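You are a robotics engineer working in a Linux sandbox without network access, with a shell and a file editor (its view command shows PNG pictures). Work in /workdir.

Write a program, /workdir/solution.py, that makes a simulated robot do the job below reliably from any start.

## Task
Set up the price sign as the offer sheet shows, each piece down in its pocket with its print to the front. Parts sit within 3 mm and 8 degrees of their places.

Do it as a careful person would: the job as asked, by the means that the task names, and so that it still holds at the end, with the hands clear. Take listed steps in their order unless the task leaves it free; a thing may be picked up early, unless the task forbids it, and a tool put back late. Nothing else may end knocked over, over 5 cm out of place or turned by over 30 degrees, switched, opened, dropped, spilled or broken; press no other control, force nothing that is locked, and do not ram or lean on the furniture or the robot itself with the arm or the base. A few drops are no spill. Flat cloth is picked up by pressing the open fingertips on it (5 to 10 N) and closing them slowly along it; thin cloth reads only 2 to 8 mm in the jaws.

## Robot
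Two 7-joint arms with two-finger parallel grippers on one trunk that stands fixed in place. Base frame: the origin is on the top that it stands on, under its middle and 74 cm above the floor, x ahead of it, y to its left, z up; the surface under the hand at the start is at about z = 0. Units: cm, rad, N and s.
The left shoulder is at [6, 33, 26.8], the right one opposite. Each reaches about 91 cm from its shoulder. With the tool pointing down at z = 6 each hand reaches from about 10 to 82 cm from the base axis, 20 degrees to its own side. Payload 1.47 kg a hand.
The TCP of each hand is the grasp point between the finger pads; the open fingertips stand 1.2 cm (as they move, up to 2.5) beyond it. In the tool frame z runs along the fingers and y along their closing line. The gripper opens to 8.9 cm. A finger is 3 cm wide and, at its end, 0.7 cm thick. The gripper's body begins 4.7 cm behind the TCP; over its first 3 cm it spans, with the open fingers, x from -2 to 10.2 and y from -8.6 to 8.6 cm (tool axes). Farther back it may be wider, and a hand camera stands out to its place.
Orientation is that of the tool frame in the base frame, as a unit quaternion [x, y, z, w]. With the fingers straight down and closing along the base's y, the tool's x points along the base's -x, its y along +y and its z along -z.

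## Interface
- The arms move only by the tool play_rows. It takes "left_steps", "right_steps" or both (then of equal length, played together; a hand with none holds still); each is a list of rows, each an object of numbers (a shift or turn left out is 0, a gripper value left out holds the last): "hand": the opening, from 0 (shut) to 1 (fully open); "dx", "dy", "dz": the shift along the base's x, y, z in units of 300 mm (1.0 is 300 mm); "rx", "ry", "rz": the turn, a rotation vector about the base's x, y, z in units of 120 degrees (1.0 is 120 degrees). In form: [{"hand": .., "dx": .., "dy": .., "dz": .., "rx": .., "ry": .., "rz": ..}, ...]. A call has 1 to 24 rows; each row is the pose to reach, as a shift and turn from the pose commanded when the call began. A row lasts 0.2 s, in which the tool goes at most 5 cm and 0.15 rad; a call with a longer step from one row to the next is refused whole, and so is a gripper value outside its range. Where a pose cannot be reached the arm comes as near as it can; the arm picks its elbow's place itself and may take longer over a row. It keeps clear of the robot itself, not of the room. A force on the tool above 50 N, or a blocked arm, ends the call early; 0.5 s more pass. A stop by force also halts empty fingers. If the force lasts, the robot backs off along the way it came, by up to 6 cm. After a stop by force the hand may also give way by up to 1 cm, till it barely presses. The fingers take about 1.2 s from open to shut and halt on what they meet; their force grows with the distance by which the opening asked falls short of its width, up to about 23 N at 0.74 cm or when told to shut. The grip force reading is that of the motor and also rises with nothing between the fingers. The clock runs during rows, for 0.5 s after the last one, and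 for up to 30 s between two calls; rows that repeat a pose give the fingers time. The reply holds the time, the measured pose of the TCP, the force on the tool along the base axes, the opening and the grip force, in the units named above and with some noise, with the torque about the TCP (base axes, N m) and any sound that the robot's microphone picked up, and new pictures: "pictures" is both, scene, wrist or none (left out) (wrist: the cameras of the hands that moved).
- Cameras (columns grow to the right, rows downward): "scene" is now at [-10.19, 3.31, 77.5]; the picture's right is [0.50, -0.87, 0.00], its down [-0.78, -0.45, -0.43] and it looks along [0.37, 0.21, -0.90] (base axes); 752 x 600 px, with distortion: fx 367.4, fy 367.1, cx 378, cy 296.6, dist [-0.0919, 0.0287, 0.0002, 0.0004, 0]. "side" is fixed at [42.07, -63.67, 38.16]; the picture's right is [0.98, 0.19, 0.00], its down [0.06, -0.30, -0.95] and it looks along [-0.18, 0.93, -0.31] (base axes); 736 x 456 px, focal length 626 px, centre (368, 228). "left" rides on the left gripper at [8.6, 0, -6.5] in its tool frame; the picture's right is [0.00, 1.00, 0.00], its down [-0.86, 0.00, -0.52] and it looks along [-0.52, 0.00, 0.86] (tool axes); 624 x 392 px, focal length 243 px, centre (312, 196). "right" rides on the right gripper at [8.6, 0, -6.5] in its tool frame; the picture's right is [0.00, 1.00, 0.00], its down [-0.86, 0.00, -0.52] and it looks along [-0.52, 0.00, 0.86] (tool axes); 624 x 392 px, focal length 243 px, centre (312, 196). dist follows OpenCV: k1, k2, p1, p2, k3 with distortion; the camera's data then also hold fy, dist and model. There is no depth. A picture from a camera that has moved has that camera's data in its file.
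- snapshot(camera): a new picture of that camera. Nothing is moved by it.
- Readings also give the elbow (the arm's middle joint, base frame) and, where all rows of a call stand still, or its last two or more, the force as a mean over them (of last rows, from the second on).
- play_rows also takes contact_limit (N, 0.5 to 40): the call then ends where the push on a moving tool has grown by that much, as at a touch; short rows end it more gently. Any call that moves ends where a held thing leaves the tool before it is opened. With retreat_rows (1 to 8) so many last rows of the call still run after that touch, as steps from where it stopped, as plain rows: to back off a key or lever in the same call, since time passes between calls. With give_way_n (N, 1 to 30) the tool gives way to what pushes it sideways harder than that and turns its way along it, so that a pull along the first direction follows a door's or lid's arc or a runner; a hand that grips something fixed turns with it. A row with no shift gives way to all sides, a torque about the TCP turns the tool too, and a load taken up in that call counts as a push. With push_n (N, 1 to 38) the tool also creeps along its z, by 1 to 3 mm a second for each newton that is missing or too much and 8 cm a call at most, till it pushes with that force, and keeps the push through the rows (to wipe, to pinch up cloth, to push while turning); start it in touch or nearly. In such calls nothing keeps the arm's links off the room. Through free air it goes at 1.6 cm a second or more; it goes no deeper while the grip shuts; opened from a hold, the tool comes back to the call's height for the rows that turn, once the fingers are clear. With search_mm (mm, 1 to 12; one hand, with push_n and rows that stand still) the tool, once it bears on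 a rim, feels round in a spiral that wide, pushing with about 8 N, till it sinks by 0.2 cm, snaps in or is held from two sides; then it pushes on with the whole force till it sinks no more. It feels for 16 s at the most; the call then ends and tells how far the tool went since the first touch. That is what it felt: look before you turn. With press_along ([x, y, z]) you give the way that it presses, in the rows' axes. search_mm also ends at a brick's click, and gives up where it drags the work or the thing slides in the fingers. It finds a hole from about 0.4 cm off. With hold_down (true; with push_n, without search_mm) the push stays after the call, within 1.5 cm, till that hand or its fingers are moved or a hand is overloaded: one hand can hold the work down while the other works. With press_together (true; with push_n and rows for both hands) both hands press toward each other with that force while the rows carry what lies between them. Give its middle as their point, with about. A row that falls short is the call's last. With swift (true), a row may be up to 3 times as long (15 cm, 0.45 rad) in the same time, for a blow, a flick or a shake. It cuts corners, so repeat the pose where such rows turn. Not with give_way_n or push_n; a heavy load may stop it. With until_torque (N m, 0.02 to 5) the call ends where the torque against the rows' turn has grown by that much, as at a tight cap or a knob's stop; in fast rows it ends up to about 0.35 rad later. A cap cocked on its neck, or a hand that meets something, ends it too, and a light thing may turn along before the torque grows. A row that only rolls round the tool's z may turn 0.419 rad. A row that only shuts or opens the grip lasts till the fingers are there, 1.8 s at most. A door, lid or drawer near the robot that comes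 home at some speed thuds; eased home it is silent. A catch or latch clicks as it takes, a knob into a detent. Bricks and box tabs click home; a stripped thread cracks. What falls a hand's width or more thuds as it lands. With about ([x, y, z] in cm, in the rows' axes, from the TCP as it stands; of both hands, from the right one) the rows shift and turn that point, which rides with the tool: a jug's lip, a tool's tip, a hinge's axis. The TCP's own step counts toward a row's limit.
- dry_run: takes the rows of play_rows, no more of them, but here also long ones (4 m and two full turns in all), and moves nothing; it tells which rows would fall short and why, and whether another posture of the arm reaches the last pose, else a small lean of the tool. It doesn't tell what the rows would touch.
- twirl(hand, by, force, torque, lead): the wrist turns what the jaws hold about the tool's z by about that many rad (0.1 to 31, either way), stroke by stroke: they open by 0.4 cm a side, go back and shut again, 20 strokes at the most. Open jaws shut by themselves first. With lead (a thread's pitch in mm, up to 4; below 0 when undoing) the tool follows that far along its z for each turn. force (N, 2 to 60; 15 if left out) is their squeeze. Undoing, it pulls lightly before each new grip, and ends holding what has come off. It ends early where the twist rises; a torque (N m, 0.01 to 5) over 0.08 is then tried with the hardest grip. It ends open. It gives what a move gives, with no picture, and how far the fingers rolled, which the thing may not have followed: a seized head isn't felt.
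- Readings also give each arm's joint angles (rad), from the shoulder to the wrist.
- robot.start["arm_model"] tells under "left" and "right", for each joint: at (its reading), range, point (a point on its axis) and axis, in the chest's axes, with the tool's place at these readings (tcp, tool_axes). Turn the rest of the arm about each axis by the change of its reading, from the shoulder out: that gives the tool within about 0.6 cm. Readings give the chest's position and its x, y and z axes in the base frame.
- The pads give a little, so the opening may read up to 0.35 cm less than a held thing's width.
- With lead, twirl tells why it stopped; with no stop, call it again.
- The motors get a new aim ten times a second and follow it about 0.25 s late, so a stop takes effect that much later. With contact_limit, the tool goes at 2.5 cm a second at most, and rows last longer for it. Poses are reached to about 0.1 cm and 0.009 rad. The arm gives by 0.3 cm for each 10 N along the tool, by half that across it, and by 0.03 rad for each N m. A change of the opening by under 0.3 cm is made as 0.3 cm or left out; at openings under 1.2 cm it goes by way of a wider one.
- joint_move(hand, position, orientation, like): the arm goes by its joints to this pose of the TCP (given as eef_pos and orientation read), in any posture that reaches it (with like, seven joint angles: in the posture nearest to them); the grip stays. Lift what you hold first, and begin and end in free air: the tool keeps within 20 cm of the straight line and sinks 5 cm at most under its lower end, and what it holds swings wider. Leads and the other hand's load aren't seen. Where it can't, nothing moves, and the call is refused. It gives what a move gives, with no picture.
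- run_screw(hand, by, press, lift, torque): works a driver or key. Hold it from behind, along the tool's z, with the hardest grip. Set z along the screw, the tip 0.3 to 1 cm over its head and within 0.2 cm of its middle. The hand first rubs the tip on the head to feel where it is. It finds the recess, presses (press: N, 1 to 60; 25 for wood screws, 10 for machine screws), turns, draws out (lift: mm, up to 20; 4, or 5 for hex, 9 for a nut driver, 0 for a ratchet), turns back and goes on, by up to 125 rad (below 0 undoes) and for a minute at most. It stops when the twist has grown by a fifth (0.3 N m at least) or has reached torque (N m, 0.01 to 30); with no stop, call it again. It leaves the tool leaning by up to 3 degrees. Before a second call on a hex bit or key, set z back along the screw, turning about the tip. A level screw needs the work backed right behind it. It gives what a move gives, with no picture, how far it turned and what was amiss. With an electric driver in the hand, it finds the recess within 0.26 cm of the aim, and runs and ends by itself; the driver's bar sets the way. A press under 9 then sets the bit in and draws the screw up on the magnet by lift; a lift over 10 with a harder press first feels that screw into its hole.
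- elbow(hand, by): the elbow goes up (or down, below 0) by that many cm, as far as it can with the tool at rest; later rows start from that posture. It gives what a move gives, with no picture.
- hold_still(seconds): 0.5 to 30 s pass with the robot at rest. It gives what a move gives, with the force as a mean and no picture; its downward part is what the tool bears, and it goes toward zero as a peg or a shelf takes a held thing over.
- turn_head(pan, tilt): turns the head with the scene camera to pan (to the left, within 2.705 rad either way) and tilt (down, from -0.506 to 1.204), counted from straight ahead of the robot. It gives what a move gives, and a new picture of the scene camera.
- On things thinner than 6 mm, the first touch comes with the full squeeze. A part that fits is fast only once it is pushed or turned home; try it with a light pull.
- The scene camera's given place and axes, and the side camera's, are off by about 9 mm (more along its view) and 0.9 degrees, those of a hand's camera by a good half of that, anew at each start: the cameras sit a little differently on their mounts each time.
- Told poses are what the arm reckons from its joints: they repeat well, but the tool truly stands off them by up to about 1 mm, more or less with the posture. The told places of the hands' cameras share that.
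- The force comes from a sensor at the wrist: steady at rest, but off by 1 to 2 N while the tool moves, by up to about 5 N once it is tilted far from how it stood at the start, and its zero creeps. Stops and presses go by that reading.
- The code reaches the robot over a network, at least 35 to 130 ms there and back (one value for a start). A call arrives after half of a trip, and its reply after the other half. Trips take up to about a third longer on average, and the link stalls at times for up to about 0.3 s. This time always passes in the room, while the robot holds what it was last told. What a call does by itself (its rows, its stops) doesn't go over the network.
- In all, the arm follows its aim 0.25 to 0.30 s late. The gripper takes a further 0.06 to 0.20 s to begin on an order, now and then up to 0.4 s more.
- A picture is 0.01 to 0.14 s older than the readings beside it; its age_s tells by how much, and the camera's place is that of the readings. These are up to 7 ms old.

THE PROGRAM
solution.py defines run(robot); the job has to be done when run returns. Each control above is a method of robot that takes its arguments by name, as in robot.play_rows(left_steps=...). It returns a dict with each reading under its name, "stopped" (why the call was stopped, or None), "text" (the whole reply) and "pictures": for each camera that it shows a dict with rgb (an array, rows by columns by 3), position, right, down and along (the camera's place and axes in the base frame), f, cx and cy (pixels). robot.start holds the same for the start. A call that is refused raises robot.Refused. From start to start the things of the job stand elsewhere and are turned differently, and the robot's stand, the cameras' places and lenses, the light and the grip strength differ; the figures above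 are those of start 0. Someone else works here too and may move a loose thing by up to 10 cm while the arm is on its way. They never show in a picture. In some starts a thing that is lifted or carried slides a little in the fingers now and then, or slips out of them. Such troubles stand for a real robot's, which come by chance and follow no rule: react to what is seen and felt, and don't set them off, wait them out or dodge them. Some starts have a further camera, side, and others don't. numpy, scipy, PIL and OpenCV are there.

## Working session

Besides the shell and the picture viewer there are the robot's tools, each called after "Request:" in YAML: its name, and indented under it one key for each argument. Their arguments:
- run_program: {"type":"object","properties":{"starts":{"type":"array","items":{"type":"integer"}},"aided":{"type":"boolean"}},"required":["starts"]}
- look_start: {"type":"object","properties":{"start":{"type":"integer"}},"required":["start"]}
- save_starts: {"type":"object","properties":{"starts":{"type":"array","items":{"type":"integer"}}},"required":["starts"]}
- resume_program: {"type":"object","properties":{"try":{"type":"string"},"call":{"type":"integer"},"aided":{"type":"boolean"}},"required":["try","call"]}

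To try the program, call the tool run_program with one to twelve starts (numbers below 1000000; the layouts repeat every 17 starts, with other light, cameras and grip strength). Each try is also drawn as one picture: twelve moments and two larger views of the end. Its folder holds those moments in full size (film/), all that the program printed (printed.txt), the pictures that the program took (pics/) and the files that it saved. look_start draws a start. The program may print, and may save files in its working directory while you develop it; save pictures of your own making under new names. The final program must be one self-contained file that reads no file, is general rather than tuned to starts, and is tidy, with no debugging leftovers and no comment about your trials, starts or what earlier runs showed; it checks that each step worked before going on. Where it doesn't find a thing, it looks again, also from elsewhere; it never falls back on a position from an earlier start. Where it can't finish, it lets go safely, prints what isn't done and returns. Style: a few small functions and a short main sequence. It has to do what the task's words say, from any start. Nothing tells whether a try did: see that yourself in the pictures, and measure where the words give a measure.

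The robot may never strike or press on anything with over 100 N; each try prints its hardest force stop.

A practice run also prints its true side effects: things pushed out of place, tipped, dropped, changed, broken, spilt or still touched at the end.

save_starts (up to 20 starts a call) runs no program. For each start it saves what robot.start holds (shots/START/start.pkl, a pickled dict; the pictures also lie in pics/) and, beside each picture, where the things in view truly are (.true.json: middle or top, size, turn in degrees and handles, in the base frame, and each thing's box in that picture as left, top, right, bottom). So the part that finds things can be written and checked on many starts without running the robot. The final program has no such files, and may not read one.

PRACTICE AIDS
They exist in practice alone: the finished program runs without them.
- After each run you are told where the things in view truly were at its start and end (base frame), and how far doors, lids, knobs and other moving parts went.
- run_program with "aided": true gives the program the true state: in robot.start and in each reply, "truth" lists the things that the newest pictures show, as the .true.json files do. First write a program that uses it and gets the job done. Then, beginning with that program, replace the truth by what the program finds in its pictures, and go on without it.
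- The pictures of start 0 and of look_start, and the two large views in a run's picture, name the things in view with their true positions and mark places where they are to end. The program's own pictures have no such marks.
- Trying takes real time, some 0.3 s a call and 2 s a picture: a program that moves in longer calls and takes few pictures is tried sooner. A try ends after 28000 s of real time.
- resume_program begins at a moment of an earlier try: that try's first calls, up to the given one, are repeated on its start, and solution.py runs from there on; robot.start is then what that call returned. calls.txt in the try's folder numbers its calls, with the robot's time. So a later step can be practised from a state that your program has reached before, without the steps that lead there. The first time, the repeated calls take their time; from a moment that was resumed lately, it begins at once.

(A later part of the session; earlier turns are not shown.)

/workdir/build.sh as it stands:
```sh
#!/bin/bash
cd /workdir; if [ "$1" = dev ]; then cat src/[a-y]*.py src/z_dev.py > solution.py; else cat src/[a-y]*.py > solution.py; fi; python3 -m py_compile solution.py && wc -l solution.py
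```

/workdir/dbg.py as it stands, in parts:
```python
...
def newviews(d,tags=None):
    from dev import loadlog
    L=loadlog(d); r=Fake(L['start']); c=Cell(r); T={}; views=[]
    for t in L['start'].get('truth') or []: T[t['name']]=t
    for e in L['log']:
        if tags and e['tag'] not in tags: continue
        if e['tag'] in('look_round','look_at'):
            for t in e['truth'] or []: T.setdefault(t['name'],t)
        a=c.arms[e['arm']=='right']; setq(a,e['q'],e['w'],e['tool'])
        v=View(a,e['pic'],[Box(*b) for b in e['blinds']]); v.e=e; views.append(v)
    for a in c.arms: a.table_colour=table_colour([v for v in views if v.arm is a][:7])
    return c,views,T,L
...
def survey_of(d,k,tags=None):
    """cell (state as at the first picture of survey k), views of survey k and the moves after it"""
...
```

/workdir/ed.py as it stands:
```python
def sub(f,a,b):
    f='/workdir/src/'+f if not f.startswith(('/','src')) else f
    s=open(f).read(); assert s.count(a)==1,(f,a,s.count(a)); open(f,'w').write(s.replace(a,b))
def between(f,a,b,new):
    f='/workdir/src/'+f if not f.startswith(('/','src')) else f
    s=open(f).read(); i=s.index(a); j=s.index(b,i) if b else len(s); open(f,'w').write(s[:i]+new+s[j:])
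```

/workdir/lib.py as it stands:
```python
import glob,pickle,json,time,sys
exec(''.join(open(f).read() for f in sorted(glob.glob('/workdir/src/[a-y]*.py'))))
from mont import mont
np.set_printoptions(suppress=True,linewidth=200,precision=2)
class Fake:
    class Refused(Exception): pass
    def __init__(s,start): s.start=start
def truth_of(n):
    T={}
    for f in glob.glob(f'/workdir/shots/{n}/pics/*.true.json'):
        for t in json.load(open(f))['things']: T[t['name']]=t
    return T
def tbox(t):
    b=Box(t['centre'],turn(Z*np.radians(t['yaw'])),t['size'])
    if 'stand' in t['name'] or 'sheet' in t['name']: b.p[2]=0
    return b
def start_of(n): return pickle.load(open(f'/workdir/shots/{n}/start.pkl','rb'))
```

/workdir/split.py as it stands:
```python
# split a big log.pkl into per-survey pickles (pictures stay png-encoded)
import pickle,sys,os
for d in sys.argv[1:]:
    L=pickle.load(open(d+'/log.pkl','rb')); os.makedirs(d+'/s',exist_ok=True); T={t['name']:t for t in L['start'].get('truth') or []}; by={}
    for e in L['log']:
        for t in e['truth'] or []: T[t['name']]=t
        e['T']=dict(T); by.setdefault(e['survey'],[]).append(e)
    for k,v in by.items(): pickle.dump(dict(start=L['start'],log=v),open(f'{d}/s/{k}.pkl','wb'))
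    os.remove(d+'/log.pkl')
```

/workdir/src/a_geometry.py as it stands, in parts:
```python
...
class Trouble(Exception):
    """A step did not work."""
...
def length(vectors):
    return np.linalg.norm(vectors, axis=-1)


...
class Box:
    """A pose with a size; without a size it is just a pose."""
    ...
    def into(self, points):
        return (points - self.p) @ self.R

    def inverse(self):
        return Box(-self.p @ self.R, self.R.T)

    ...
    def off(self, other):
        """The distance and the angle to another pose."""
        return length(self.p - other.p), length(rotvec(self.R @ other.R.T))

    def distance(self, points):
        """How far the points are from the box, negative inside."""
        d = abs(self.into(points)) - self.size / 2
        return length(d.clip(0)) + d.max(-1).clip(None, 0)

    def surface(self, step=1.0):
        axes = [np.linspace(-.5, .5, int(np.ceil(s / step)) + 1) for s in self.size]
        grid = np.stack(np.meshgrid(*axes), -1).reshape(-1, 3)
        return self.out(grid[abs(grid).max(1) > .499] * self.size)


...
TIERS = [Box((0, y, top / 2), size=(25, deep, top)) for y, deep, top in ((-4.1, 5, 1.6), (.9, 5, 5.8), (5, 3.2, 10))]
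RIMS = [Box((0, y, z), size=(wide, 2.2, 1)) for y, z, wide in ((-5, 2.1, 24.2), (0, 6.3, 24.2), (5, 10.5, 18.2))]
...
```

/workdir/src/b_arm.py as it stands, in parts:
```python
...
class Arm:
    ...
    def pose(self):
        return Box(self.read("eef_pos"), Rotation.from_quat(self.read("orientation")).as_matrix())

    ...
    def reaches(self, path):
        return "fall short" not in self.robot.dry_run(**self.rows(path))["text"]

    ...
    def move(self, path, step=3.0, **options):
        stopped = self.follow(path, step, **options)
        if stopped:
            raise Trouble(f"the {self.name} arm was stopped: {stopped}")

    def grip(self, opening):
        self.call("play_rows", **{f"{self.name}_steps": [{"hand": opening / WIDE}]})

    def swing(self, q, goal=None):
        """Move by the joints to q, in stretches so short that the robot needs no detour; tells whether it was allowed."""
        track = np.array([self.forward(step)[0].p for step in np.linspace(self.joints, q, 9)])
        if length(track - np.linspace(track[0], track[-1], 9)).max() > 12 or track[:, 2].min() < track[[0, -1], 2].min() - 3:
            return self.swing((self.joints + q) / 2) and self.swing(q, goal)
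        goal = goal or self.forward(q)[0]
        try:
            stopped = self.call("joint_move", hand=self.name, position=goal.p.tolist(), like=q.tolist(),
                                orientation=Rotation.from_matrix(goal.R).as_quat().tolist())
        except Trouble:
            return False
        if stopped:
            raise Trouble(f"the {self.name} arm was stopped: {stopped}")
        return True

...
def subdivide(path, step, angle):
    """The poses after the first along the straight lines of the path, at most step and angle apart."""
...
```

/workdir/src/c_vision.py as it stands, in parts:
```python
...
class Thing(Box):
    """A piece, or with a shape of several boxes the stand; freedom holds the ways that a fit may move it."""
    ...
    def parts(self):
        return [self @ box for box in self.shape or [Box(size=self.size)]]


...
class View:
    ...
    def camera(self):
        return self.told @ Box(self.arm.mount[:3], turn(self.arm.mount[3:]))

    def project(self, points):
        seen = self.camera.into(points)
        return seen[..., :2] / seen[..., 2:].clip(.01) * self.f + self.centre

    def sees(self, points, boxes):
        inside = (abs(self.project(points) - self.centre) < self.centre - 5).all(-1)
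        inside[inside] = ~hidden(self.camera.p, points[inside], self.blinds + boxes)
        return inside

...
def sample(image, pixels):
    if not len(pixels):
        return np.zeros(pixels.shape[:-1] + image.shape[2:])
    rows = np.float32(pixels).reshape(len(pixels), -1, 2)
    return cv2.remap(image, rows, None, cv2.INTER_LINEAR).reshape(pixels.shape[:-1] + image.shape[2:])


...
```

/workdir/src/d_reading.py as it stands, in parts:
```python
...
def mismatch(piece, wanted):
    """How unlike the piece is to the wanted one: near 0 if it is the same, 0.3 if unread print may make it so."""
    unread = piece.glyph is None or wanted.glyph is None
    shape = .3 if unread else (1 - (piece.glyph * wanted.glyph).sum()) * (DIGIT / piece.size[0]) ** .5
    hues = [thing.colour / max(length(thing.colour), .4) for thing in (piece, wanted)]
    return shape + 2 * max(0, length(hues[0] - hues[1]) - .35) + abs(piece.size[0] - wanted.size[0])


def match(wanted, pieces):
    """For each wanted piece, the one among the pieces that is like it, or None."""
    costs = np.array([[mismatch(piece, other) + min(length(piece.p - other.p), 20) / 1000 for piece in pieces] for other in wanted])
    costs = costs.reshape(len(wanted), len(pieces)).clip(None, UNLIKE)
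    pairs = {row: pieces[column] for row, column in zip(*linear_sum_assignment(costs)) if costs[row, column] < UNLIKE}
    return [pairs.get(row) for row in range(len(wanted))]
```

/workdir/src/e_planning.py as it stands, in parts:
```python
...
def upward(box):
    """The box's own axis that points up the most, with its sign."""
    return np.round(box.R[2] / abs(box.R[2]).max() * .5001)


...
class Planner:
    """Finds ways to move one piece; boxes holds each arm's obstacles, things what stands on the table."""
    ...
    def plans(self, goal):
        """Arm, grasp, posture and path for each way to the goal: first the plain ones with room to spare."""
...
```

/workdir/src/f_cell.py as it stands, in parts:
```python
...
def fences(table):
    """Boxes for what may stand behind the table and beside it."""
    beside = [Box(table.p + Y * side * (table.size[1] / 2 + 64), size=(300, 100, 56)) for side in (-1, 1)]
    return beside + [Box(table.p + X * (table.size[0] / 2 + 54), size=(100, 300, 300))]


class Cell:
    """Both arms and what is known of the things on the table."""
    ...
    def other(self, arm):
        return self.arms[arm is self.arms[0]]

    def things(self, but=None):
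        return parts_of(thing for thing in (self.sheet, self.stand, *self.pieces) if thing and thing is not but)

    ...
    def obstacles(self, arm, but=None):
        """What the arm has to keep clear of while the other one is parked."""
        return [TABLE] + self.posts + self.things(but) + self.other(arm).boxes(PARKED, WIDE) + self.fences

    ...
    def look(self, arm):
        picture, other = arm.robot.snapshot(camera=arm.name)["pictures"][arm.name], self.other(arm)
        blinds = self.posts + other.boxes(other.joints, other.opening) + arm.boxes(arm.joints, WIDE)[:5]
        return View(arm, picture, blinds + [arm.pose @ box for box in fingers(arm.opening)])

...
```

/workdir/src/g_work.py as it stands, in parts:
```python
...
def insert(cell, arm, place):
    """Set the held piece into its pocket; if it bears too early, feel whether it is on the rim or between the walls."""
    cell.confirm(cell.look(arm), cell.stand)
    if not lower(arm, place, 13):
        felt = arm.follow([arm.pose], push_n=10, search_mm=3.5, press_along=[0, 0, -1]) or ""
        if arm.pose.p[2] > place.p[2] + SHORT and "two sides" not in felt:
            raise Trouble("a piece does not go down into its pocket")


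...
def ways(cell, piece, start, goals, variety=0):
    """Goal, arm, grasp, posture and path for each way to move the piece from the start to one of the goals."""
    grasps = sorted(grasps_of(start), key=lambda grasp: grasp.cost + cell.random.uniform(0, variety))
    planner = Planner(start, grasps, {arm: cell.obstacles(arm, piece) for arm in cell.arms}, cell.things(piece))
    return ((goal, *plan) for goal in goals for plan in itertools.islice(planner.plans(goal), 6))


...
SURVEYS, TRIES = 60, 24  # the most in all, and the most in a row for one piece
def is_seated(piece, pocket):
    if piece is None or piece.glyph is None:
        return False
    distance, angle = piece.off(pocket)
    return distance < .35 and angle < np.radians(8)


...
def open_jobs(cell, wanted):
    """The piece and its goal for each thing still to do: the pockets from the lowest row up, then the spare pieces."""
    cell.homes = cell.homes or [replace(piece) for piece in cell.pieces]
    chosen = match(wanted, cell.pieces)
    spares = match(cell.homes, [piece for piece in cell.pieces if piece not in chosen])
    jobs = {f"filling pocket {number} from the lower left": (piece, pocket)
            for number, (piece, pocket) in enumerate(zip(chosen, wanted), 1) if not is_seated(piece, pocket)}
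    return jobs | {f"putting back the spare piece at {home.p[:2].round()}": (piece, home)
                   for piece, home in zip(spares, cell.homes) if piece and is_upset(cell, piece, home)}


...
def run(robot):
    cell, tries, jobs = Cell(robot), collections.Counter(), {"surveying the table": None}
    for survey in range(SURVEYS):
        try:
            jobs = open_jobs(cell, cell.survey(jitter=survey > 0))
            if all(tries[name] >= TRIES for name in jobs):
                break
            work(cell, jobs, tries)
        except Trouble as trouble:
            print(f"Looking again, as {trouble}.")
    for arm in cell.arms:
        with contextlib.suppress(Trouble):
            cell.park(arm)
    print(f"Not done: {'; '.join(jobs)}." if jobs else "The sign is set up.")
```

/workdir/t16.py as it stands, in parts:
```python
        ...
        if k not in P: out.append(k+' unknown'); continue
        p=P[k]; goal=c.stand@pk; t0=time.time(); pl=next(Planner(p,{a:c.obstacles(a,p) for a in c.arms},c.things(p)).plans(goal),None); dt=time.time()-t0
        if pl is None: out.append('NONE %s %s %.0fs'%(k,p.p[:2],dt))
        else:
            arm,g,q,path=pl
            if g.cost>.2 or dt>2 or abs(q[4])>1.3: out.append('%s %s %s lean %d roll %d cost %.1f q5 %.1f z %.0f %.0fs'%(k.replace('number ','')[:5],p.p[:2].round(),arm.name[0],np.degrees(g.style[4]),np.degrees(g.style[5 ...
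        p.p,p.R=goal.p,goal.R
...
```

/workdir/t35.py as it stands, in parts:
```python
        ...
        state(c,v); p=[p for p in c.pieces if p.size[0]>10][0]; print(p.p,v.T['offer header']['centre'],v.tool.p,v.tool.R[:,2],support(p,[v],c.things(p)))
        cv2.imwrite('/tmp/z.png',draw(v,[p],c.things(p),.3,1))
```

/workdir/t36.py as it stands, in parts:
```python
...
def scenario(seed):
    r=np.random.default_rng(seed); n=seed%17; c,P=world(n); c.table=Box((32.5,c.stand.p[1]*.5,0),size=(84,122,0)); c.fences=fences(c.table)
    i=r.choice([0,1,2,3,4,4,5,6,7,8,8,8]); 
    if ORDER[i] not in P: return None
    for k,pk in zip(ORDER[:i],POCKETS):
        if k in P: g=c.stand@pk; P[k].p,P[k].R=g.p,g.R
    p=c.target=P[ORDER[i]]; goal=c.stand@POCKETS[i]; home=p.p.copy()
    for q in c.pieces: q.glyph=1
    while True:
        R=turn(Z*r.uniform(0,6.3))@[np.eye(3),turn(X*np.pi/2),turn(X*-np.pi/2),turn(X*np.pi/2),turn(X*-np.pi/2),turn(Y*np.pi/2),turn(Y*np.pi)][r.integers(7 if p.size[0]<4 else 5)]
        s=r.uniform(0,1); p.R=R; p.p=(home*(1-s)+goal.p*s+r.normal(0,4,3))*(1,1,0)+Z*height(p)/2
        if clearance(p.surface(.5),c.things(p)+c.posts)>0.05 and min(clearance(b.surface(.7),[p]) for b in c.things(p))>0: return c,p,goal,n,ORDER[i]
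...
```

```bash
cd /workdir; cat > src/z_dev.py <<'E'

# ---- dev harness
import pickle,time,traceback,sys,builtins
DROP=.3; SURVEYS=22
LOG=[]; OUT=open('out.txt','w'); TRUTH={}; NOW=[0]; SURV=[0]; DONE=set(); RNG=[None]
def say(*a): OUT.write(' '.join(map(str,a))+' '); OUT.flush()
def print(a):
    if not a.startswith('Looking'): builtins.print(a)
    for x,y in (('Looking again, as ',''),('; the commanded pose is now the measured one',''),('the held thing left the tool','SLIP'),('arm was stopped: stopped',''),(' from the lower left',''),('(left hand)',''),('(right hand)','')): a=a.replace(x,y)
    say('<%s>'%' '.join(a.split())[:90])
np.set_printoptions(suppress=True,linewidth=200,precision=1)
class Spy:
    def __init__(s,robot): s.robot=robot; s.start=robot.start; s.Refused=robot.Refused; s.n=0
    def __getattr__(s,k):
        f=getattr(s.robot,k)
        def g(**kw):
            try: r=f(**kw)
            except s.robot.Refused as e: say('REF' if k=='joint_move' else 'REFUSED '+str(e)[:150]); raise
            s.n+=k!='dry_run'
            for t in r.get('truth') or []: TRUTH[t['name']]=t
            NOW[0]=r.get('t',NOW[0]); st=r.get('stopped') or ''
            if 'search_mm' in kw: say('search')
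            elif 'passed its limit' in st or 'block' in st: say('FORCE',k,'c%d'%s.n,st[:90])
            if k=='dry_run' and 'fall short' in r['text']: say('short')
            if k=='snapshot': s.last=r
            return r
        return g
def dump(b): return None if b is None else dict(p=b.p,R=b.R,size=b.size,kind=b.kind,free=b.freedom,glyph=b.glyph,colour=b.colour)
_look=Cell.look
def look(self,arm):
    v=_look(self,arm); r=arm.robot.last; pic=dict(r['pictures'][arm.name]); pic['rgb']=cv2.imencode('.png',pic['rgb'][:,:,::-1])[1]
    LOG.append(dict(tag=sys._getframe(1).f_code.co_name,survey=SURV[0],arm=arm.name,pic=pic,tool=(arm.pose.p,arm.pose.R),w=arm.opening,q=arm.joints,oq=self.other(arm).joints,truth=r.get('truth'),t=arm.reading['t'],mount=arm.mount.copy(),blinds=[(b.p,b.R,b.size) for b in v.blinds],
      pieces=[dump(p) for p in self.pieces],stand=dump(self.stand),sheet=dump(self.sheet)))
    return v
Cell.look=look
def nameof(p):
    ks=[k for k in TRUTH if 'plate' in k or 'block' in k or 'header' in k]
    if not ks: return '%.0f@%.0f,%.0f'%(p.size[0],*p.p[:2]),0
    k=min(ks,key=lambda k:length(TRUTH[k]['centre']-p.p)); return k.replace('number ','')[:3],length(TRUTH[k]['centre']-p.p)
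def stance(b):
    u=upward(b); return ('U' if u[2]>0 else 'D' if u[2]<0 else 'E' if u[0] else 'F' if u[1]<0 else 'B')+('~%.0f'%np.degrees(np.arccos(min(1,abs(b.R[2]).max()))) if abs(b.R[2]).max()<.985 else '')
_survey=Cell.survey
def survey(self,jitter):
    SURV[0]+=1; say('\nS%d c%d'%(SURV[0],self.arms[0].robot.n)); W=_survey(self,jitter)
    ch=match(W,self.pieces); odd=[]
    for p in self.pieces:
        k,e=nameof(p); i=ch.index(p) if p in ch else None; near=self.stand.distance(p.p*(1,1,0))<3; seated=i is not None and is_seated(p,W[i])
        if e>.3 or p.glyph is None or stance(p)!='U' or (i is not None and mismatch(p,W[i])>.22) or (near and not seated):
            odd.append('%s %s%s e%.1f%s%s'%(k,stance(p),'?'*(p.glyph is None),e,' at%s'%self.stand.into(p.p) if near else '','' if i is None or p.glyph is None or mismatch(p,W[i])<.22 else ' mis%.2f'%mismatch(p,W[i])))
    names=' '.join(nameof(p)[0] if p else 'NONE' for p in ch)
    say('[%s%s%s]'%('n%d '%len(self.pieces)*(len(self.pieces)!=13),names+' ' if (TRUTH or 'NONE' in names) and names!='jui fou sev fiv col two eig zer off' else '','|'.join(odd)))
    return W
Cell.survey=survey
_carry=carry
def carry(cell,arm,piece,grasp,path,goal):
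    P=cell.stand.distance(goal.p*(1,1,0))<0; k=nameof(piece)[0]; l,r=np.degrees(grasp.style[4:])
    say(k+(':%s>%s'%(stance(piece),'P' if P else stance(goal)) if stance(piece)!='U' or not P else '')+('(%s%.0f,%.0f)'%(arm.name[0],l,r) if abs(l)>20 or r else ''))
    key=tuple(goal.p.round(-0)//3)
    if P and DROP and k not in DONE and not DONE.add(k) and RNG[0].uniform()<DROP:
        poses=subdivide(path,1,.1); near=[i for i,q in enumerate(poses) if cell.stand.distance((q@grasp.hold.inverse()).p*(1,1,0))<3]; n=RNG[0].choice(near)
        arm.move([q for q in path if min(range(len(poses)),key=lambda i:sum(poses[i].off(q)))<n]+[poses[n]]); arm.grip(3); raise Trouble('DROP%s'%cell.stand.into((poses[n]@grasp.hold.inverse()).p))
    _carry(cell,arm,piece,grasp,path,goal); r=arm.pose.p-(goal@grasp.hold).p
    if abs(r).max()>.4: say('res',r)
_pp=press_and_pull
def press_and_pull(arm,path):
    say('DRAG',path[2].p-path[1].p,'c%d'%arm.robot.n); _pp(arm,path)
_run=run
def run(robot):
    robot=Spy(robot); RNG[0]=np.random.default_rng(int(robot.start['pictures']['scene']['rgb'].sum()))
    try: _run(robot)
    except Exception: say(traceback.format_exc()); print('EXCEPTION')
    finally: say('END t',NOW[0],'cpu',round(time.process_time()),'\n'); pickle.dump(dict(log=LOG,start={k:v for k,v in robot.start.items() if k!='pictures'}),open('log.pkl','wb'))
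E
./build.sh dev; export OMP_NUM_THREADS=1; python3 - <<'E'
from ed import *
sub('/workdir/t16.py',"pl=next(Planner(p,{a:c.obstacles(a,p) for a in c.arms},c.things(p)).plans(goal),None)","pl=next(ways(c,p,p,[goal]),None)")
sub('/workdir/t16.py',"arm,g,q,path=pl","_,arm,g,q,path=pl")
sub('/workdir/t16.py',"if g.cost>.2 or dt>2 or abs(q[4])>1.3:","if g.cost>1 or dt>5 or abs(q[4])>1.5:")
sub('/workdir/t16.py',"    P={k:","    c.table=Box((32.5,c.stand.p[1]*.5,0),size=(84,122,0)); c.fences=fences(c.table)\n    P={k:")
E
timeout 500 python3 t16.py $(seq 0 16) | cut -c1-250; df -h /workdir | tail -1; du -sh runs
```

```text
1341 solution.py
0 zero  [45. 12.] l lean 0 roll 9 cost 1.2 q5 0.1 z 8 1s
1 
2 
3 
4 
5 four  [43. -6.] r lean 0 roll 9 cost 1.5 q5 0.1 z 18 2s
6 offer [42. 12.] l lean 0 roll -20 cost 2.9 q5 0.2 z 18 15s
7 
8 
9 
10 
11 five  [  9. -51.] r lean 45 roll 0 cost 1.1 q5 0.3 z 11 5s
12 juice [24. 19.] r lean -45 roll 0 cost 1.9 q5 1.8 z 8 9s
13 
14 
15 juice [-2. 13.] l lean 14 roll 0 cost -0.0 q5 2.9 z 22 5s
16 
/dev/vda        252G  3.6G   78G   5% /
2.2G	runs
```

Request:
run_program:
  starts: [22,12,13,14,15,16,18,19]
  aided: true

```text
start 22: the program ran to its end; ended at 2189 s after 1101 calls; force stops 0; side effects: none; picture: runs/013_start22/film.png
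truly, at the start (base frame, cm): offer header middle [43.8, 32.5, 2.4], turned -178.0 degrees; cola plate middle [49.1, 23.8, 2.4], turned -60.0 degrees; number two block middle [20.2, -7.6, 2.4], turned -122.0 degrees; number eight block middle [14.3, -11.4, 2.4], turned 9.0 degrees; number zero block middle [40.4, -32.1, 2.4], turned -107.0 degrees; juice plate middle [37.9, 37.1, 2.4], turned 17.0 degrees; number four block middle [43.3, -5.5, 2.4], turned 81.0 degrees; number seven block middle [45.1, 2.4, 2.4], turned 106.0 degrees; number five block middle [15.4, -17.9, 2.4], turned 117.0 degrees; price sign stand middle [32.0, 5.3, 5.5], turned -90.0 degrees; number one block middle [31.2, -29.5, 2.4], turned -93.0 degrees; number three block middle [23.0, -22.0, 2.4], turned -90.0 degrees; water plate middle [32.5, 26.5, 2.4], turned -85.0 degrees; offer sheet middle [65.6, 0.6, 13.3], turned -88.0 degrees; tea plate middle [23.2, 40.5, 2.4], turned -83.0 degrees
truly, at the end (base frame, cm): offer header middle [43.8, 32.3, 2.4], turned -174.0 degrees; cola plate middle [32.0, 12.2, 8.2], turned -90.0 degrees; number two block middle [32.0, 4.9, 8.2], turned -90.0 degrees; number eight block middle [32.0, -0.4, 8.2], turned -90.0 degrees; number zero block middle [32.0, -5.8, 8.7], turned -90.0 degrees; juice plate middle [27.0, 12.1, 4.0], turned -90.0 degrees; number four block middle [27.0, 4.8, 4.0], turned -90.0 degrees; number seven block middle [27.0, -0.3, 4.0], turned -90.0 degrees; number five block middle [27.1, -4.5, 4.0], turned -90.0 degrees; tea plate middle [23.2, 40.5, 2.4], turned -83.0 degrees
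Not done: filling pocket 3 from the lower left; filling pocket 8 from the lower left; filling pocket 9 from the lower left.

start 12: the program ran to its end; ended at 1861 s after 970 calls; force stops 1, the hardest at 51 N; side effects: none; picture: runs/013_start12/film.png
truly, at the start (base frame, cm): offer header middle [40.8, 39.7, 2.4], turned 31.0 degrees; cola plate middle [45.2, 28.0, 2.4], turned 81.0 degrees; number two block middle [31.2, -46.8, 2.4], turned 99.0 degrees; number eight block middle [11.3, -16.5, 2.4], turned 140.0 degrees; number zero block middle [34.5, -36.0, 2.4], turned 141.0 degrees; juice plate middle [23.7, 19.1, 2.4], turned -91.0 degrees; number four block middle [41.7, -27.0, 2.4], turned 104.0 degrees; number seven block middle [45.4, 1.1, 2.4], turned -20.0 degrees; number five block middle [42.8, -13.1, 2.4], turned 12.0 degrees; offer sheet middle [62.2, -5.1, 13.3], turned -100.0 degrees; number one block middle [26.2, -39.5, 2.4], turned -93.0 degrees; price sign stand middle [27.0, -4.7, 5.5], turned -90.0 degrees; number three block middle [18.0, -32.0, 2.4], turned -90.0 degrees; water plate middle [27.5, 16.5, 2.4], turned -85.0 degrees
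truly, at the end (base frame, cm): offer header middle [32.0, -4.7, 12.4], turned -90.0 degrees; cola plate middle [27.0, 2.2, 8.2], turned -90.0 degrees; number two block middle [27.0, -5.1, 8.2], turned -90.0 degrees; number eight block middle [27.0, -10.2, 8.2], turned -89.0 degrees; number zero block middle [27.0, -14.4, 8.2], turned -90.0 degrees; juice plate middle [22.0, 2.2, 4.0], turned -90.0 degrees; number four block middle [22.0, -5.1, 4.0], turned -90.0 degrees; number seven block middle [22.0, -10.3, 4.0], turned -90.0 degrees; number five block middle [22.0, -14.5, 4.0], turned -90.0 degrees; number one block middle [26.2, -39.5, 2.4], turned -93.0 degrees; number three block middle [18.0, -32.0, 2.4], turned -90.0 degrees
The sign is set up.

start 13: the program ran to its end; ended at 2563 s after 1285 calls; force stops 0; side effects: none; picture: runs/013_start13/film.png
truly, at the start (base frame, cm): offer header middle [46.7, 37.2, 2.4], turned -110.0 degrees; cola plate middle [15.2, 15.7, 2.4], turned -108.0 degrees; number two block middle [8.1, -18.4, 2.4], turned 173.0 degrees; number eight block middle [5.4, -6.9, 2.4], turned -51.0 degrees; number zero block middle [18.0, -11.6, 2.4], turned -170.0 degrees; juice plate middle [44.9, 3.1, 2.4], turned 1.0 degrees; number four block middle [18.8, 4.4, 2.4], turned -137.0 degrees; number seven block middle [50.0, -21.5, 2.4], turned 100.0 degrees; number five block middle [41.9, -4.2, 2.4], turned 88.0 degrees; price sign stand middle [32.0, 10.3, 5.5], turned -90.0 degrees; water plate middle [32.5, 31.5, 2.4], turned -85.0 degrees; number one block middle [31.2, -24.5, 2.4], turned -93.0 degrees; number three block middle [23.0, -17.0, 2.4], turned -90.0 degrees; offer sheet middle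 [65.4, 8.3, 13.3], turned -87.0 degrees; tea plate middle [23.2, 45.5, 2.4], turned -83.0 degrees
truly, at the end (base frame, cm): offer header middle [46.7, 37.2, 2.4], turned -110.0 degrees; cola plate middle [28.3, 17.0, 8.2], turned -84.0 degrees; number two block middle [29.2, 9.7, 8.2], turned -83.0 degrees; number eight block middle [12.7, 15.9, 0.7], turned -8.0 degrees; number zero block middle [18.0, -11.6, 2.4], turned -170.0 degrees; juice plate middle [23.4, 16.4, 4.0], turned -83.0 degrees; number four block middle [24.3, 9.2, 4.0], turned -83.0 degrees; number seven block middle [24.9, 4.0, 4.0], turned -83.0 degrees; number five block middle [25.4, -0.2, 4.0], turned -83.0 degrees; tea plate middle [23.2, 45.5, 2.4], turned -83.0 degrees
Not done: filling pocket 7 from the lower left; filling pocket 8 from the lower left; filling pocket 9 from the lower left.

start 14: the program ran to its end; ended at 567 s after 292 calls; force stops 0; side effects: none; picture: runs/013_start14/film.png
truly, at the start (base frame, cm): offer header middle [43.6, 29.1, 2.4], turned -70.0 degrees; cola plate middle [25.7, 44.7, 2.4], turned 155.0 degrees; number two block middle [44.4, -13.8, 2.4], turned -151.0 degrees; number eight block middle [39.3, -16.5, 2.4], turned 174.0 degrees; number zero block middle [27.0, -26.8, 2.4], turned -96.0 degrees; juice plate middle [20.4, 24.9, 2.4], turned 50.0 degrees; number four block middle [45.9, -8.3, 2.4], turned 155.0 degrees; number seven block middle [7.8, -12.5, 2.4], turned 53.0 degrees; number five block middle [13.6, 5.1, 2.4], turned -140.0 degrees; water plate middle [32.5, 21.5, 2.4], turned -85.0 degrees; number one block middle [31.2, -34.5, 2.4], turned -93.0 degrees; price sign stand middle [32.0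, 0.3, 5.5], turned -90.0 degrees; number three block middle [23.0, -27.0, 2.4], turned -90.0 degrees; tea plate middle [23.2, 35.5, 2.4], turned -83.0 degrees; offer sheet middle [65.5, 1.0, 13.3], turned -100.0 degrees
truly, at the end (base frame, cm): offer header middle [37.0, 0.3, 12.4], turned -90.0 degrees; cola plate middle [32.0, 7.4, 8.2], turned -90.0 degrees; number two block middle [32.0, 0.0, 8.2], turned -90.0 degrees; number eight block middle [32.0, -5.2, 8.2], turned -90.0 degrees; number zero block middle [32.0, -9.3, 8.2], turned -90.0 degrees; juice plate middle [27.0, 7.4, 4.0], turned -90.0 degrees; number four block middle [27.0, 0.0, 4.0], turned -90.0 degrees; number seven block middle [27.0, -5.2, 4.0], turned -90.0 degrees; number five block middle [27.0, -9.4, 4.0], turned -90.0 degrees; tea plate middle [23.2, 35.5, 2.4], turned -83.0 degrees
The sign is set up.

start 15: the program ran to its end; ended at 910 s after 438 calls; force stops 0; side effects: none; picture: runs/013_start15/film.png
truly, at the start (base frame, cm): offer header middle [50.9, 27.7, 2.4], turned 71.0 degrees; cola plate middle [8.9, 11.3, 2.4], turned 171.0 degrees; number two block middle [35.7, -28.6, 2.4], turned -71.0 degrees; number eight block middle [13.3, -0.1, 2.4], turned -136.0 degrees; number zero block middle [44.1, -4.8, 2.4], turned -49.0 degrees; juice plate middle [-2.3, 13.4, 2.4], turned -90.0 degrees; number four block middle [34.1, -20.5, 2.4], turned 54.0 degrees; number seven block middle [41.7, -18.0, 2.4], turned -177.0 degrees; number five block middle [26.4, -24.3, 2.4], turned -104.0 degrees; number one block middle [26.2, -29.5, 2.4], turned -93.0 degrees; price sign stand middle [27.0, 5.3, 5.5], turned -90.0 degrees; offer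 sheet middle [59.9, -4.6, 13.3], turned -94.0 degrees; number three block middle [18.0, -22.0, 2.4], turned -90.0 degrees; water plate middle [27.5, 26.5, 2.4], turned -85.0 degrees
truly, at the end (base frame, cm): offer header middle [32.0, 5.3, 12.4], turned -90.0 degrees; cola plate middle [27.0, 12.3, 8.2], turned -90.0 degrees; number two block middle [27.0, 5.0, 8.2], turned -90.0 degrees; number eight block middle [27.0, -0.2, 8.2], turned -90.0 degrees; number zero block middle [27.0, -4.4, 8.2], turned -90.0 degrees; juice plate middle [22.0, 12.3, 4.0], turned -90.0 degrees; number four block middle [22.0, 5.0, 4.0], turned -90.0 degrees; number seven block middle [22.0, -0.2, 4.0], turned -90.0 degrees; number five block middle [22.0, -4.4, 4.0], turned -90.0 degrees; tea plate middle [18.2, 40.5, 2.4], turned -83.0 degrees
The sign is set up.

start 16: the program ran to its end; ended at 6782 s after 4876 calls; force stops 0; side effects: none; picture: runs/013_start16/film.png
truly, at the start (base frame, cm): offer header middle [45.5, 16.5, 2.4], turned 68.0 degrees; cola plate middle [28.0, 51.2, 2.4], turned -101.0 degrees; number two block middle [48.9, -9.9, 2.4], turned -159.0 degrees; number eight block middle [49.7, -15.1, 2.4], turned 152.0 degrees; number zero block middle [12.5, -16.1, 2.4], turned -134.0 degrees; juice plate middle [36.4, 43.0, 2.4], turned 26.0 degrees; number four block middle [17.1, -22.4, 2.4], turned 176.0 degrees; number seven block middle [31.3, -7.7, 2.4], turned -134.0 degrees; number five block middle [31.9, -16.6, 2.4], turned 47.0 degrees; price sign stand middle [32.0, 10.3, 5.5], turned -90.0 degrees; number one block middle [31.2, -24.5, 2.4], turned -93.0 degrees; number three block middle [23.0, -17.0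, 2.4], turned -90.0 degrees; offer sheet middle [61.4, 17.8, 13.3], turned -92.0 degrees; water plate middle [32.5, 31.5, 2.4], turned -85.0 degrees
truly, at the end (base frame, cm): offer header middle [45.5, 16.5, 2.4], turned 68.0 degrees; cola plate middle [32.0, 17.4, 8.2], turned -90.0 degrees; number two block middle [14.7, 28.2, 0.7], turned -179.0 degrees; number eight block middle [49.7, -15.1, 2.4], turned 152.0 degrees; number zero block middle [12.5, -16.1, 2.4], turned -134.0 degrees; juice plate middle [27.0, 17.4, 4.0], turned -90.0 degrees; number four block middle [27.0, 10.1, 4.0], turned -90.0 degrees; number seven block middle [27.0, 4.9, 4.0], turned -90.0 degrees; number five block middle [27.0, 0.6, 4.0], turned -89.0 degrees; tea plate middle [23.2, 45.5, 2.4], turned -83.0 degrees
Not done: filling pocket 6 from the lower left; filling pocket 7 from the lower left; filling pocket 8 from the lower left; filling pocket 9 from the lower left.

start 18: the program ran to its end; ended at 2031 s after 977 calls; force stops 0; side effects: none; picture: runs/013_start18/film.png
truly, at the start (base frame, cm): offer header middle [46.6, 34.9, 2.4], turned 97.0 degrees; cola plate middle [29.7, 37.2, 2.4], turned -125.0 degrees; number two block middle [46.8, 12.5, 2.4], turned 73.0 degrees; number eight block middle [1.9, -17.3, 2.4], turned -165.0 degrees; number zero block middle [21.1, 3.8, 2.4], turned -28.0 degrees; juice plate middle [11.3, 21.2, 2.4], turned -31.0 degrees; number four block middle [21.5, -3.6, 2.4], turned 19.0 degrees; number seven block middle [7.5, -18.2, 2.4], turned -83.0 degrees; number five block middle [35.6, -13.3, 2.4], turned 60.0 degrees; price sign stand middle [32.0, 5.3, 5.5], turned -90.0 degrees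; water plate middle [32.5, 26.5, 2.4], turned -85.0 degrees; tea plate middle [23.2, 40.5, 2.4], turned -83.0 degrees; number three block middle [23.0, -22.0, 2.4], turned -90.0 degrees; number one block middle [31.2, -29.5, 2.4], turned -93.0 degrees; offer sheet middle [67.4, 7.2, 13.3], turned -97.0 degrees
truly, at the end (base frame, cm): offer header middle [46.6, 34.9, 2.4], turned 97.0 degrees; cola plate middle [32.0, 12.3, 8.2], turned -90.0 degrees; number two block middle [32.0, 5.0, 8.2], turned -90.0 degrees; number eight block middle [33.2, -0.2, 8.0], turned -90.0 degrees; number zero block middle [21.1, 3.8, 2.4], turned -28.0 degrees; juice plate middle [27.0, 12.3, 4.0], turned -90.0 degrees; number four block middle [27.0, 5.0, 4.0], turned -90.0 degrees; number seven block middle [27.0, -0.2, 4.0], turned -90.0 degrees; number five block middle [27.1, -4.3, 4.0], turned -90.0 degrees; tea plate middle [23.2, 40.5, 2.4], turned -83.0 degrees
Not done: filling pocket 7 from the lower left; filling pocket 8 from the lower left; filling pocket 9 from the lower left.

start 19: the program ran to its end; ended at 1290 s after 653 calls; force stops 0; side effects: none; picture: runs/013_start19/film.png
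truly, at the start (base frame, cm): offer header middle [34.3, 15.4, 2.4], turned -20.0 degrees; cola plate middle [61.7, 1.7, 2.4], turned -157.0 degrees; number two block middle [47.0, -17.9, 2.4], turned -152.0 degrees; number eight block middle [47.9, -40.6, 2.4], turned -82.0 degrees; number zero block middle [17.3, -23.4, 2.4], turned 35.0 degrees; juice plate middle [5.5, -10.1, 2.4], turned 51.0 degrees; number four block middle [19.8, -38.4, 2.4], turned 7.0 degrees; number seven block middle [41.4, -55.9, 2.4], turned -165.0 degrees; number five block middle [22.2, -12.3, 2.4], turned -71.0 degrees; number one block middle [31.2, -54.5, 2.4], turned -93.0 degrees; number three block middle [23.0, -47.0, 2.4], turned -90.0 degrees; price sign stand middle [32.0, -19.7, 5.5], turned -90.0 degrees; offer sheet middle [65.6, -27.2, 13.3], turned -101.0 degrees; water plate middle [32.5, 1.5, 2.4], turned -85.0 degrees; tea plate middle [23.2, 15.5, 2.4], turned -83.0 degrees
truly, at the end (base frame, cm): offer header middle [37.0, -19.7, 12.4], turned -90.0 degrees; cola plate middle [32.1, -12.7, 8.2], turned -90.0 degrees; number two block middle [32.1, -20.0, 8.2], turned -90.0 degrees; number eight block middle [32.0, -25.2, 8.2], turned -90.0 degrees; number zero block middle [32.0, -29.4, 8.2], turned -90.0 degrees; juice plate middle [27.0, -12.7, 4.0], turned -90.0 degrees; number four block middle [27.1, -20.0, 4.0], turned -90.0 degrees; number seven block middle [27.0, -25.3, 4.0], turned -90.0 degrees; number five block middle [27.0, -29.5, 4.0], turned -90.0 degrees; number three block middle [23.0, -47.0, 2.4], turned -90.0 degrees; number one block middle [31.2, -54.5, 2.4], turned -93.0 degrees
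The sign is set up.
```

```bash
cd /workdir; python3 split.py runs/013_start*; for s in 22 12 13 14 15 16 18 19; do echo "== $s"; cut -c1-260 runs/013_start$s/out.txt | sed 's/\(REF \)\+/REF /g; s/\(short \)\+/short /g' | grep .; done
```

```text
== 22
S1 c0 [] jui <the left in row 7 : SLIP.> 
S2 c68 [n12 NONE fou sev fiv col two eig zer off ] <no piece is to be seen for filling pocket 1.> 
S3 c101 [n12 NONE fou sev fiv col two eig zer off ] <no piece is to be seen for filling pocket 1.> 
S4 c135 [n12 NONE fou sev fiv col two eig zer off ] <no piece is to be seen for filling pocket 1.> 
S5 c172 [jui B? e0.1] DRAG [-1.6  8.9  0. ] c215 
S6 c220 [jui B? e0.1] REF jui:B>E(l-30,0) 
S7 c304 [jui E e0.2] short jui:E>P(l60,0) fou(r0,10) sev search <a piece is not where it should be.> 
S8 c394 [] fiv <DROP[12.3 -4.9 9. ].> 
S9 c445 <the offer sheet is not to be seen.> 
S10 c480 [fiv F e0.1] fiv:F>U(r30,0) 
S11 c526 [] fiv col two search <a piece does not go down into its pocket.> 
S12 c609 [] two <the right in row 13 : SLIP.> 
S13 c662 [] two eig zer <DROP[ 9.7 0. 11.7].> 
S14 c738 [n12 jui fou sev fiv col two eig NONE off ] <no piece is to be seen for filling pocket 8.> 
S15 c776 [n12 jui fou sev fiv col two eig NONE off ] <no piece is to be seen for filling pocket 8.> 
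S16 c810 [n12 jui fou sev fiv col two eig NONE off ] <no piece is to be seen for filling pocket 8.> 
S17 c844 [n12 jui fou sev fiv col two eig NONE off ] <no piece is to be seen for filling pocket 8.> 
S18 c878 [n12 jui fou sev fiv col two eig NONE off ] <no piece is to be seen for filling pocket 8.> 
S19 c912 [n12 jui fou sev fiv col two eig NONE off ] <no piece is to be seen for filling pocket 8.> 
S20 c946 [zer U? e1.1 at[10.1  0.5  8.7]] <a piece is not where it should be.> 
S21 c994 [n12 jui fou sev fiv col two eig NONE off ] <no piece is to be seen for filling pocket 8.> 
S22 c1029 [n12 jui fou sev fiv col two eig NONE off sev U~13 e0.4 at[ 5.5 -5.4  4. ]] <no piece is to be seen for filling pocket 8.> <Not done: filling pocket 3; filling pocket 8; filling pocket 9.> END t 2188.7 cpu 609 
 
== 12
S1 c0 [thr U? e0.0] <the fingers did not close on the piece.> 
S2 c71 [thr U? e0.0] <the fingers did not close on the piece.> 
S3 c127 [thr U? e0.0] <the fingers did not close on the piece.> 
S4 c181 FORCE play_rows c182 stopped in row 1 (left hand): the force on the tool passed its limit at 51 N (the readings [thr U? e0.0] <the fingers did not close on the piece.> 
S5 c235 [thr U? e0.0] <the fingers did not close on the piece.> 
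S6 c289 [thr U? e0.0] <the fingers did not close on the piece.> 
S7 c342 [thr U? e0.0] jui(l-45,0) res [0.1 0.1 0.5] fou sev fiv col two <DROP[11.4 1.1 11.6].> 
S8 c473 [two U~21 e0.1 at[11.7  2.2  9. ]|thr U? e0.0] two:U~21>U(r30,0) 
S9 c530 [jui U~17? e0.6 at[-7.  -4.5  4. ]|tea U? e0.1] two <the fingers did not close on the piece.> 
S10 c605 [tea U? e0.1] eig zer off <the left in row 5 : SLIP.> 
S11 c694 [] off <the left in row 20 : SLIP.> 
S12 c747 REF [] off 
S13 c871 [] <The sign is set up.> END t 1861.4 cpu 524 
 
== 13
S1 c0 REF [] jui <the left in row 22 : SLIP.> 
S2 c131 <the offer sheet is not to be seen.> 
S3 c166 [jui U~19 e0.1 at[-6.6 -2.8  4.7]] DRAG [-2.4 13.8  0. ] c213 
S4 c219 [jui U~29 e0.1 at[-14.9  -2.8   3.8]] jui:U~29>P(l-15,10) fou <DROP[ 0.3 -5. 8.3].> 
S5 c281 [] sev <DROP[ 6.4 -5. 9.8].> 
S6 c332 [sev U~28? e1.0 at[ 4.9 -5.7  3.8]] <a piece is not where it should be.> 
S7 c379 [sev U~25? e0.9 at[ 5.2 -5.8  3.9]] sev:U~29>U(r-30,10) 
S8 c430 [n12 NONE fou sev fiv col two eig zer off col B? e0.1|fou F~28 e0.6|sev E e0.1] sev:E>E 
S9 c479 [n12 NONE fou sev fiv col two eig zer off fou F~28 e0.6|sev E e0.1|col B? e0.1] sev:E>U(r-45,0) 
S10 c526 [n12 NONE fou sev fiv col two eig zer off fou F~28 e0.6|col B? e0.1] sev short fou:F~28>E(r-60,0) <the right in row 7 : SLIP.> 
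S11 c592 [n12 NONE fou sev fiv col two eig zer off col B? e0.1|fou E e0.1] fou:E>U(r30,10) 
S12 c645 [n12 NONE fou sev fiv col two eig zer off col B? e0.1] fou <no piece is to be seen for filling pocket 1.> 
S13 c693 [n12 NONE fou sev fiv col two eig zer off col B? e0.1] <no piece is to be seen for filling pocket 1.> 
S14 c728 [col B? e0.1|jui B? e0.0] DRAG [ -2.4 -13.8   0. ] c766 
S15 c772 [jui B? e0.1|col B? e0.1] jui:B>E(r-45,0) 
S16 c819 [jui E e0.0|col B? e0.1] jui:E>U(r30,0) 
S17 c872 [col B? e0.1] jui res [-0.1  0.1  0.4] fiv <DROP[12.3 -4.7 9.3].> 
S18 c932 [col B? e0.1|fiv F e0.0] fiv:F>U(r30,0) 
S19 c980 [col B? e0.1] fiv search short col:B>E(r-30,0) 
S20 c1061 [col E e0.1] col:E>P(r-60,0) search two(r30,0) REF eig <DROP[ 7.1 -4.9 12.4].> 
S21 c1154 [n12 jui fou sev fiv col two NONE zer off ] <no piece is to be seen for filling pocket 7.> 
S22 c1193 [n12 jui fou sev fiv col two NONE zer off ] <no piece is to be seen for filling pocket 7.> <Not done: filling pocket 7; filling pocket 8; filling pocket 9.> END t 2563.3 cpu 893 
 
== 14
S1 c0 [] jui(l30,0) fou sev fiv col two eig zer(r0,-10) off <the stand is not where it should be.> 
S2 c191 [] off 
S3 c248 [] <The sign is set up.> END t 566.8 cpu 125 
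 
== 15
S1 c0 [] jui <DROP[-4.9 -8.6 19.4].> 
S2 c87 [jui B? e0.0] FORCE play_rows c135 stopped in row 3 (left hand): the arm was blocked (arm near the robot's body); the command <the left in row 3 : the arm was blocked (arm near the robot's body).> 
S3 c137 [n14 jui B? e0.1|sev B? e10.3] jui:B>E(l30,0) 
S4 c186 [jui E e0.0] jui:E>P(l60,10) fou sev search fiv search col two <DROP[ 0.3 0. 11.7].> 
S5 c309 [] eig zer off 
S6 c392 [col U e0.1 at[-7.  -0.1  8.1] mis0.23] <The sign is set up.> END t 910.0 cpu 253 
 
== 16
S1 c0 [col U e0.0 mis0.23] jui fou sev fiv col search two <DROP[ 8.3 -1.5 12.3].> 
S2 c154 [col U e0.1 at[-7.  -0.1  8.2] mis0.22|two B? e0.1 at[-2.5 -9.3  0.7]] REF short REF two:B>B 
S3 c235 [n11 jui fou sev fiv col NONE NONE zer off ] <no piece is to be seen for filling pocket 6.> 
S4 c270 [col U e0.0 at[-7.  -0.   8.2] mis0.22|two B? e0.0] two:B>B 
S5 c321 [two B? e0.1] REF two:B>B 
S6 c369 [n12 jui fou sev fiv col NONE eig zer off col U e0.0 at[-7.  -0.1  8.2] mis0.24] <no piece is to be seen for filling pocket 6.> 
S7 c407 [col U e0.0 at[-7.  -0.   8.2] mis0.24|two B? e0.1] short two:B>B 
S8 c460 [two B? e0.1] <a piece is not where it should be.> 
S9 c502 [two B? e0.1] short shor
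S10 c817 [two B? e0.1] short sho
S11 c1120 [two B? e0.1] short sh
S12 c1397 [col U e0.0 at[-7.  -0.1  8.2] mis0.22|two B? e0.1] REF <the fingers did not close on the piece.> 
S13 c1455 [two B? e0.1] short REF 
S14 c1659 [col U e0.1 at[-7.  -0.1  8.2] mis0.26|two B? e0.1] short 
S15 c1784 [two B? e0.1] short RE
S16 c1920 [two B? e0.1] short REF <there is no way to take a piece.> 
S17 c1981 [two B? e0.1] short REF 
S18 c2263 [two B? e0.1] REF short REF 
S19 c2563 [col U e0.0 at[-7.  -0.1  8.2] mis0.23|two B? e0.1] short REF 
S20 c2754 [two B? e0.1] short sh
S21 c3052 [two B? e0.1] short REF RE
S22 c3266 [two B? e0.1] short REF short REF short REF short REF short REF short sh
 
== 18
S1 c0 [] jui(l30,0) fou search sev fiv col two <DROP[ 0.3 0. 15.5].> 
S2 c150 [] <a piece is not where it should be.> 
S3 c196 [] eig(l-30,0) <DROP[ 5.9 -0.7 13.8].> 
S4 c263 [n12 jui fou sev fiv col two NONE zer off ] <no piece is to be seen for filling pocket 7.> 
S5 c299 [n12 jui fou sev fiv col two NONE zer off ] <no piece is to be seen for filling pocket 7.> 
S6 c339 [eig U~10? e1.1 at[5.3 0.2 8.6]] <a piece is not where it should be.> 
S7 c382 [n12 jui fou sev fiv col two NONE zer off ] <no piece is to be seen for filling pocket 7.> 
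S8 c417 [n12 jui fou sev fiv col two NONE zer off ] <no piece is to be seen for filling pocket 7.> 
S9 c453 [n12 jui fou sev fiv col two NONE zer off ] <no piece is to be seen for filling pocket 7.> 
S10 c487 [eig B~34? e1.2 at[6.2 1.8 8.5]] DRAG [ -2.4 -13.8   0. ] c527 
S11 c533 [n12 jui fou sev fiv col two NONE zer off sev U e0.3 at[ 5.6 -4.8  4. ]] <no piece is to be seen for filling pocket 7.> 
S12 c568 [n12 jui fou sev fiv col two NONE zer off ] <no piece is to be seen for filling pocket 7.> 
S13 c602 [n12 jui fou sev fiv col two NONE zer off ] <no piece is to be seen for filling pocket 7.> 
S14 c636 [n12 jui fou sev fiv col two NONE zer off ] <no piece is to be seen for filling pocket 7.> 
S15 c670 [n12 jui fou sev fiv col two NONE zer off ] <no piece is to be seen for filling pocket 7.> 
S16 c704 [eig U~12? e1.1 at[5.5 0.2 8.8]] <a piece is not where it should be.> 
S17 c747 [n12 jui fou sev fiv col two NONE zer off ] <no piece is to be seen for filling pocket 7.> 
S18 c782 [n12 jui fou sev fiv col two NONE zer off ] <no piece is to be seen for filling pocket 7.> 
S19 c816 [n12 jui fou sev fiv col two NONE zer off ] <no piece is to be seen for filling pocket 7.> 
S20 c850 [eig U? e1.2 at[5.5 0.1 8.5]] <a piece is not where it should be.> 
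S21 c895 [n12 jui fou sev fiv col two NONE zer off ] <no piece is to be seen for filling pocket 7.> 
S22 c930 [n12 jui fou sev fiv col two NONE zer off ] <no piece is to be seen for filling pocket 7.> <Not done: filling pocket 7; filling pocket 8; filling pocket 9.> END t 2030.7 cpu 756 
 
== 19
S1 c0 [] jui fou sev <the right in row 5 : SLIP.> 
S2 c104 [eig U e0.0 mis0.24] sev search fiv search <a piece is not where it should be.> 
S3 c166 [] col <the right in row 8 : SLIP.> 
S4 c216 [col F e0.2] col:F>E(l-30,0) <the left in row 5 : SLIP.> 
S5 c273 [col F e0.1] col:F>F 
S6 c321 [col F e0.1] <a piece is not where it should be.> 
S7 c361 [col F e0.1] col:F>E(r30,0) 
S8 c409 [col E e0.1] col:E>P(l-60,0) two eig <the right in row 12 : SLIP.> 
S9 c489 [] eig search zer <DROP[ 9.7 0. 12.5].> 
S10 c549 [] off search res [-0.1 -0.1  0.6] 
S11 c601 [] <The sign is set up.> END t 1289.6 cpu 419 
 
```

```bash
cd /workdir; export OMP_NUM_THREADS=1; cat > t39.py <<'E'
# crops round the true place of a piece in the best views of a survey
from dbg import *
rows=[]
for a in sys.argv[1:]:
    r,k,name=a.split(':'); d=glob.glob('runs/'+r.replace('_','_start'))[0]; c,V=survey_of(d,k,['look_round','look_at']); T=V[-1].T
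    key=[x for x in T if name in x][0]; p=np.array(T[key]['centre']); pts=Box(p,size=(1,1,1)).surface(.5)
    st=Thing(tbox(T['price sign stand']).p,tbox(T['price sign stand']).R,shape=TIERS+RIMS)
    vs=sorted([v for v in V if v.sees(pts,st.parts()).mean()>.3],key=lambda v:length(v.camera.p-p)); print(a,p,st.into(p),len(vs),'views, dist',[round(length(v.camera.p-p)) for v in vs])
    ims=[]
    for v in vs[:6]:
        u=v.project(p); h=7*v.f/v.camera.into(p)[2]; g=np.dstack(np.meshgrid(np.linspace(-h,h,170),np.linspace(-h,h,170)))+u
        ims.append(np.uint8(sample(v.rgb,g))[...,::-1])
    rows.append(np.hstack(ims+[np.zeros((170,170,3),np.uint8)]*(6-len(ims))))
cv2.imwrite('/tmp/z.png',np.vstack(rows))
E
timeout 500 python3 t39.py 013_22:14:zero 013_18:4:eight 013_13:6:seven 013_22:2:juice 013_13:21:eight 013_16:6:two
```

```text
013_22:14:zero [32.  -5.8  8.7] [11.  -0.   8.7] 9 views, dist [40, 41, 49, 57, 57, 64, 69, 76, 82]
013_18:4:eight [33.2 -0.1  8. ] [5.4 1.2 8. ] 11 views, dist [38, 41, 41, 42, 49, 50, 63, 63, 71, 72, 79]
013_13:6:seven [27.   4.8  4.3] [ 5.5 -5.   4.3] 10 views, dist [16, 40, 41, 48, 52, 55, 63, 69, 71, 79]
013_22:2:juice [36.9 35.6  0.7] [-30.3   4.9   0.7] 8 views, dist [40, 43, 51, 51, 58, 59, 62, 108]
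013_13:21:eight [12.7 15.9  0.7] [ -7.76 -15.57   0.7 ] 9 views, dist [43, 43, 48, 62, 66, 69, 72, 80, 93]
013_16:6:two [20.  30.   0.7] [-19.7 -12.    0.7] 10 views, dist [40, 51, 51, 52, 55, 58, 58, 82, 94, 105]
```

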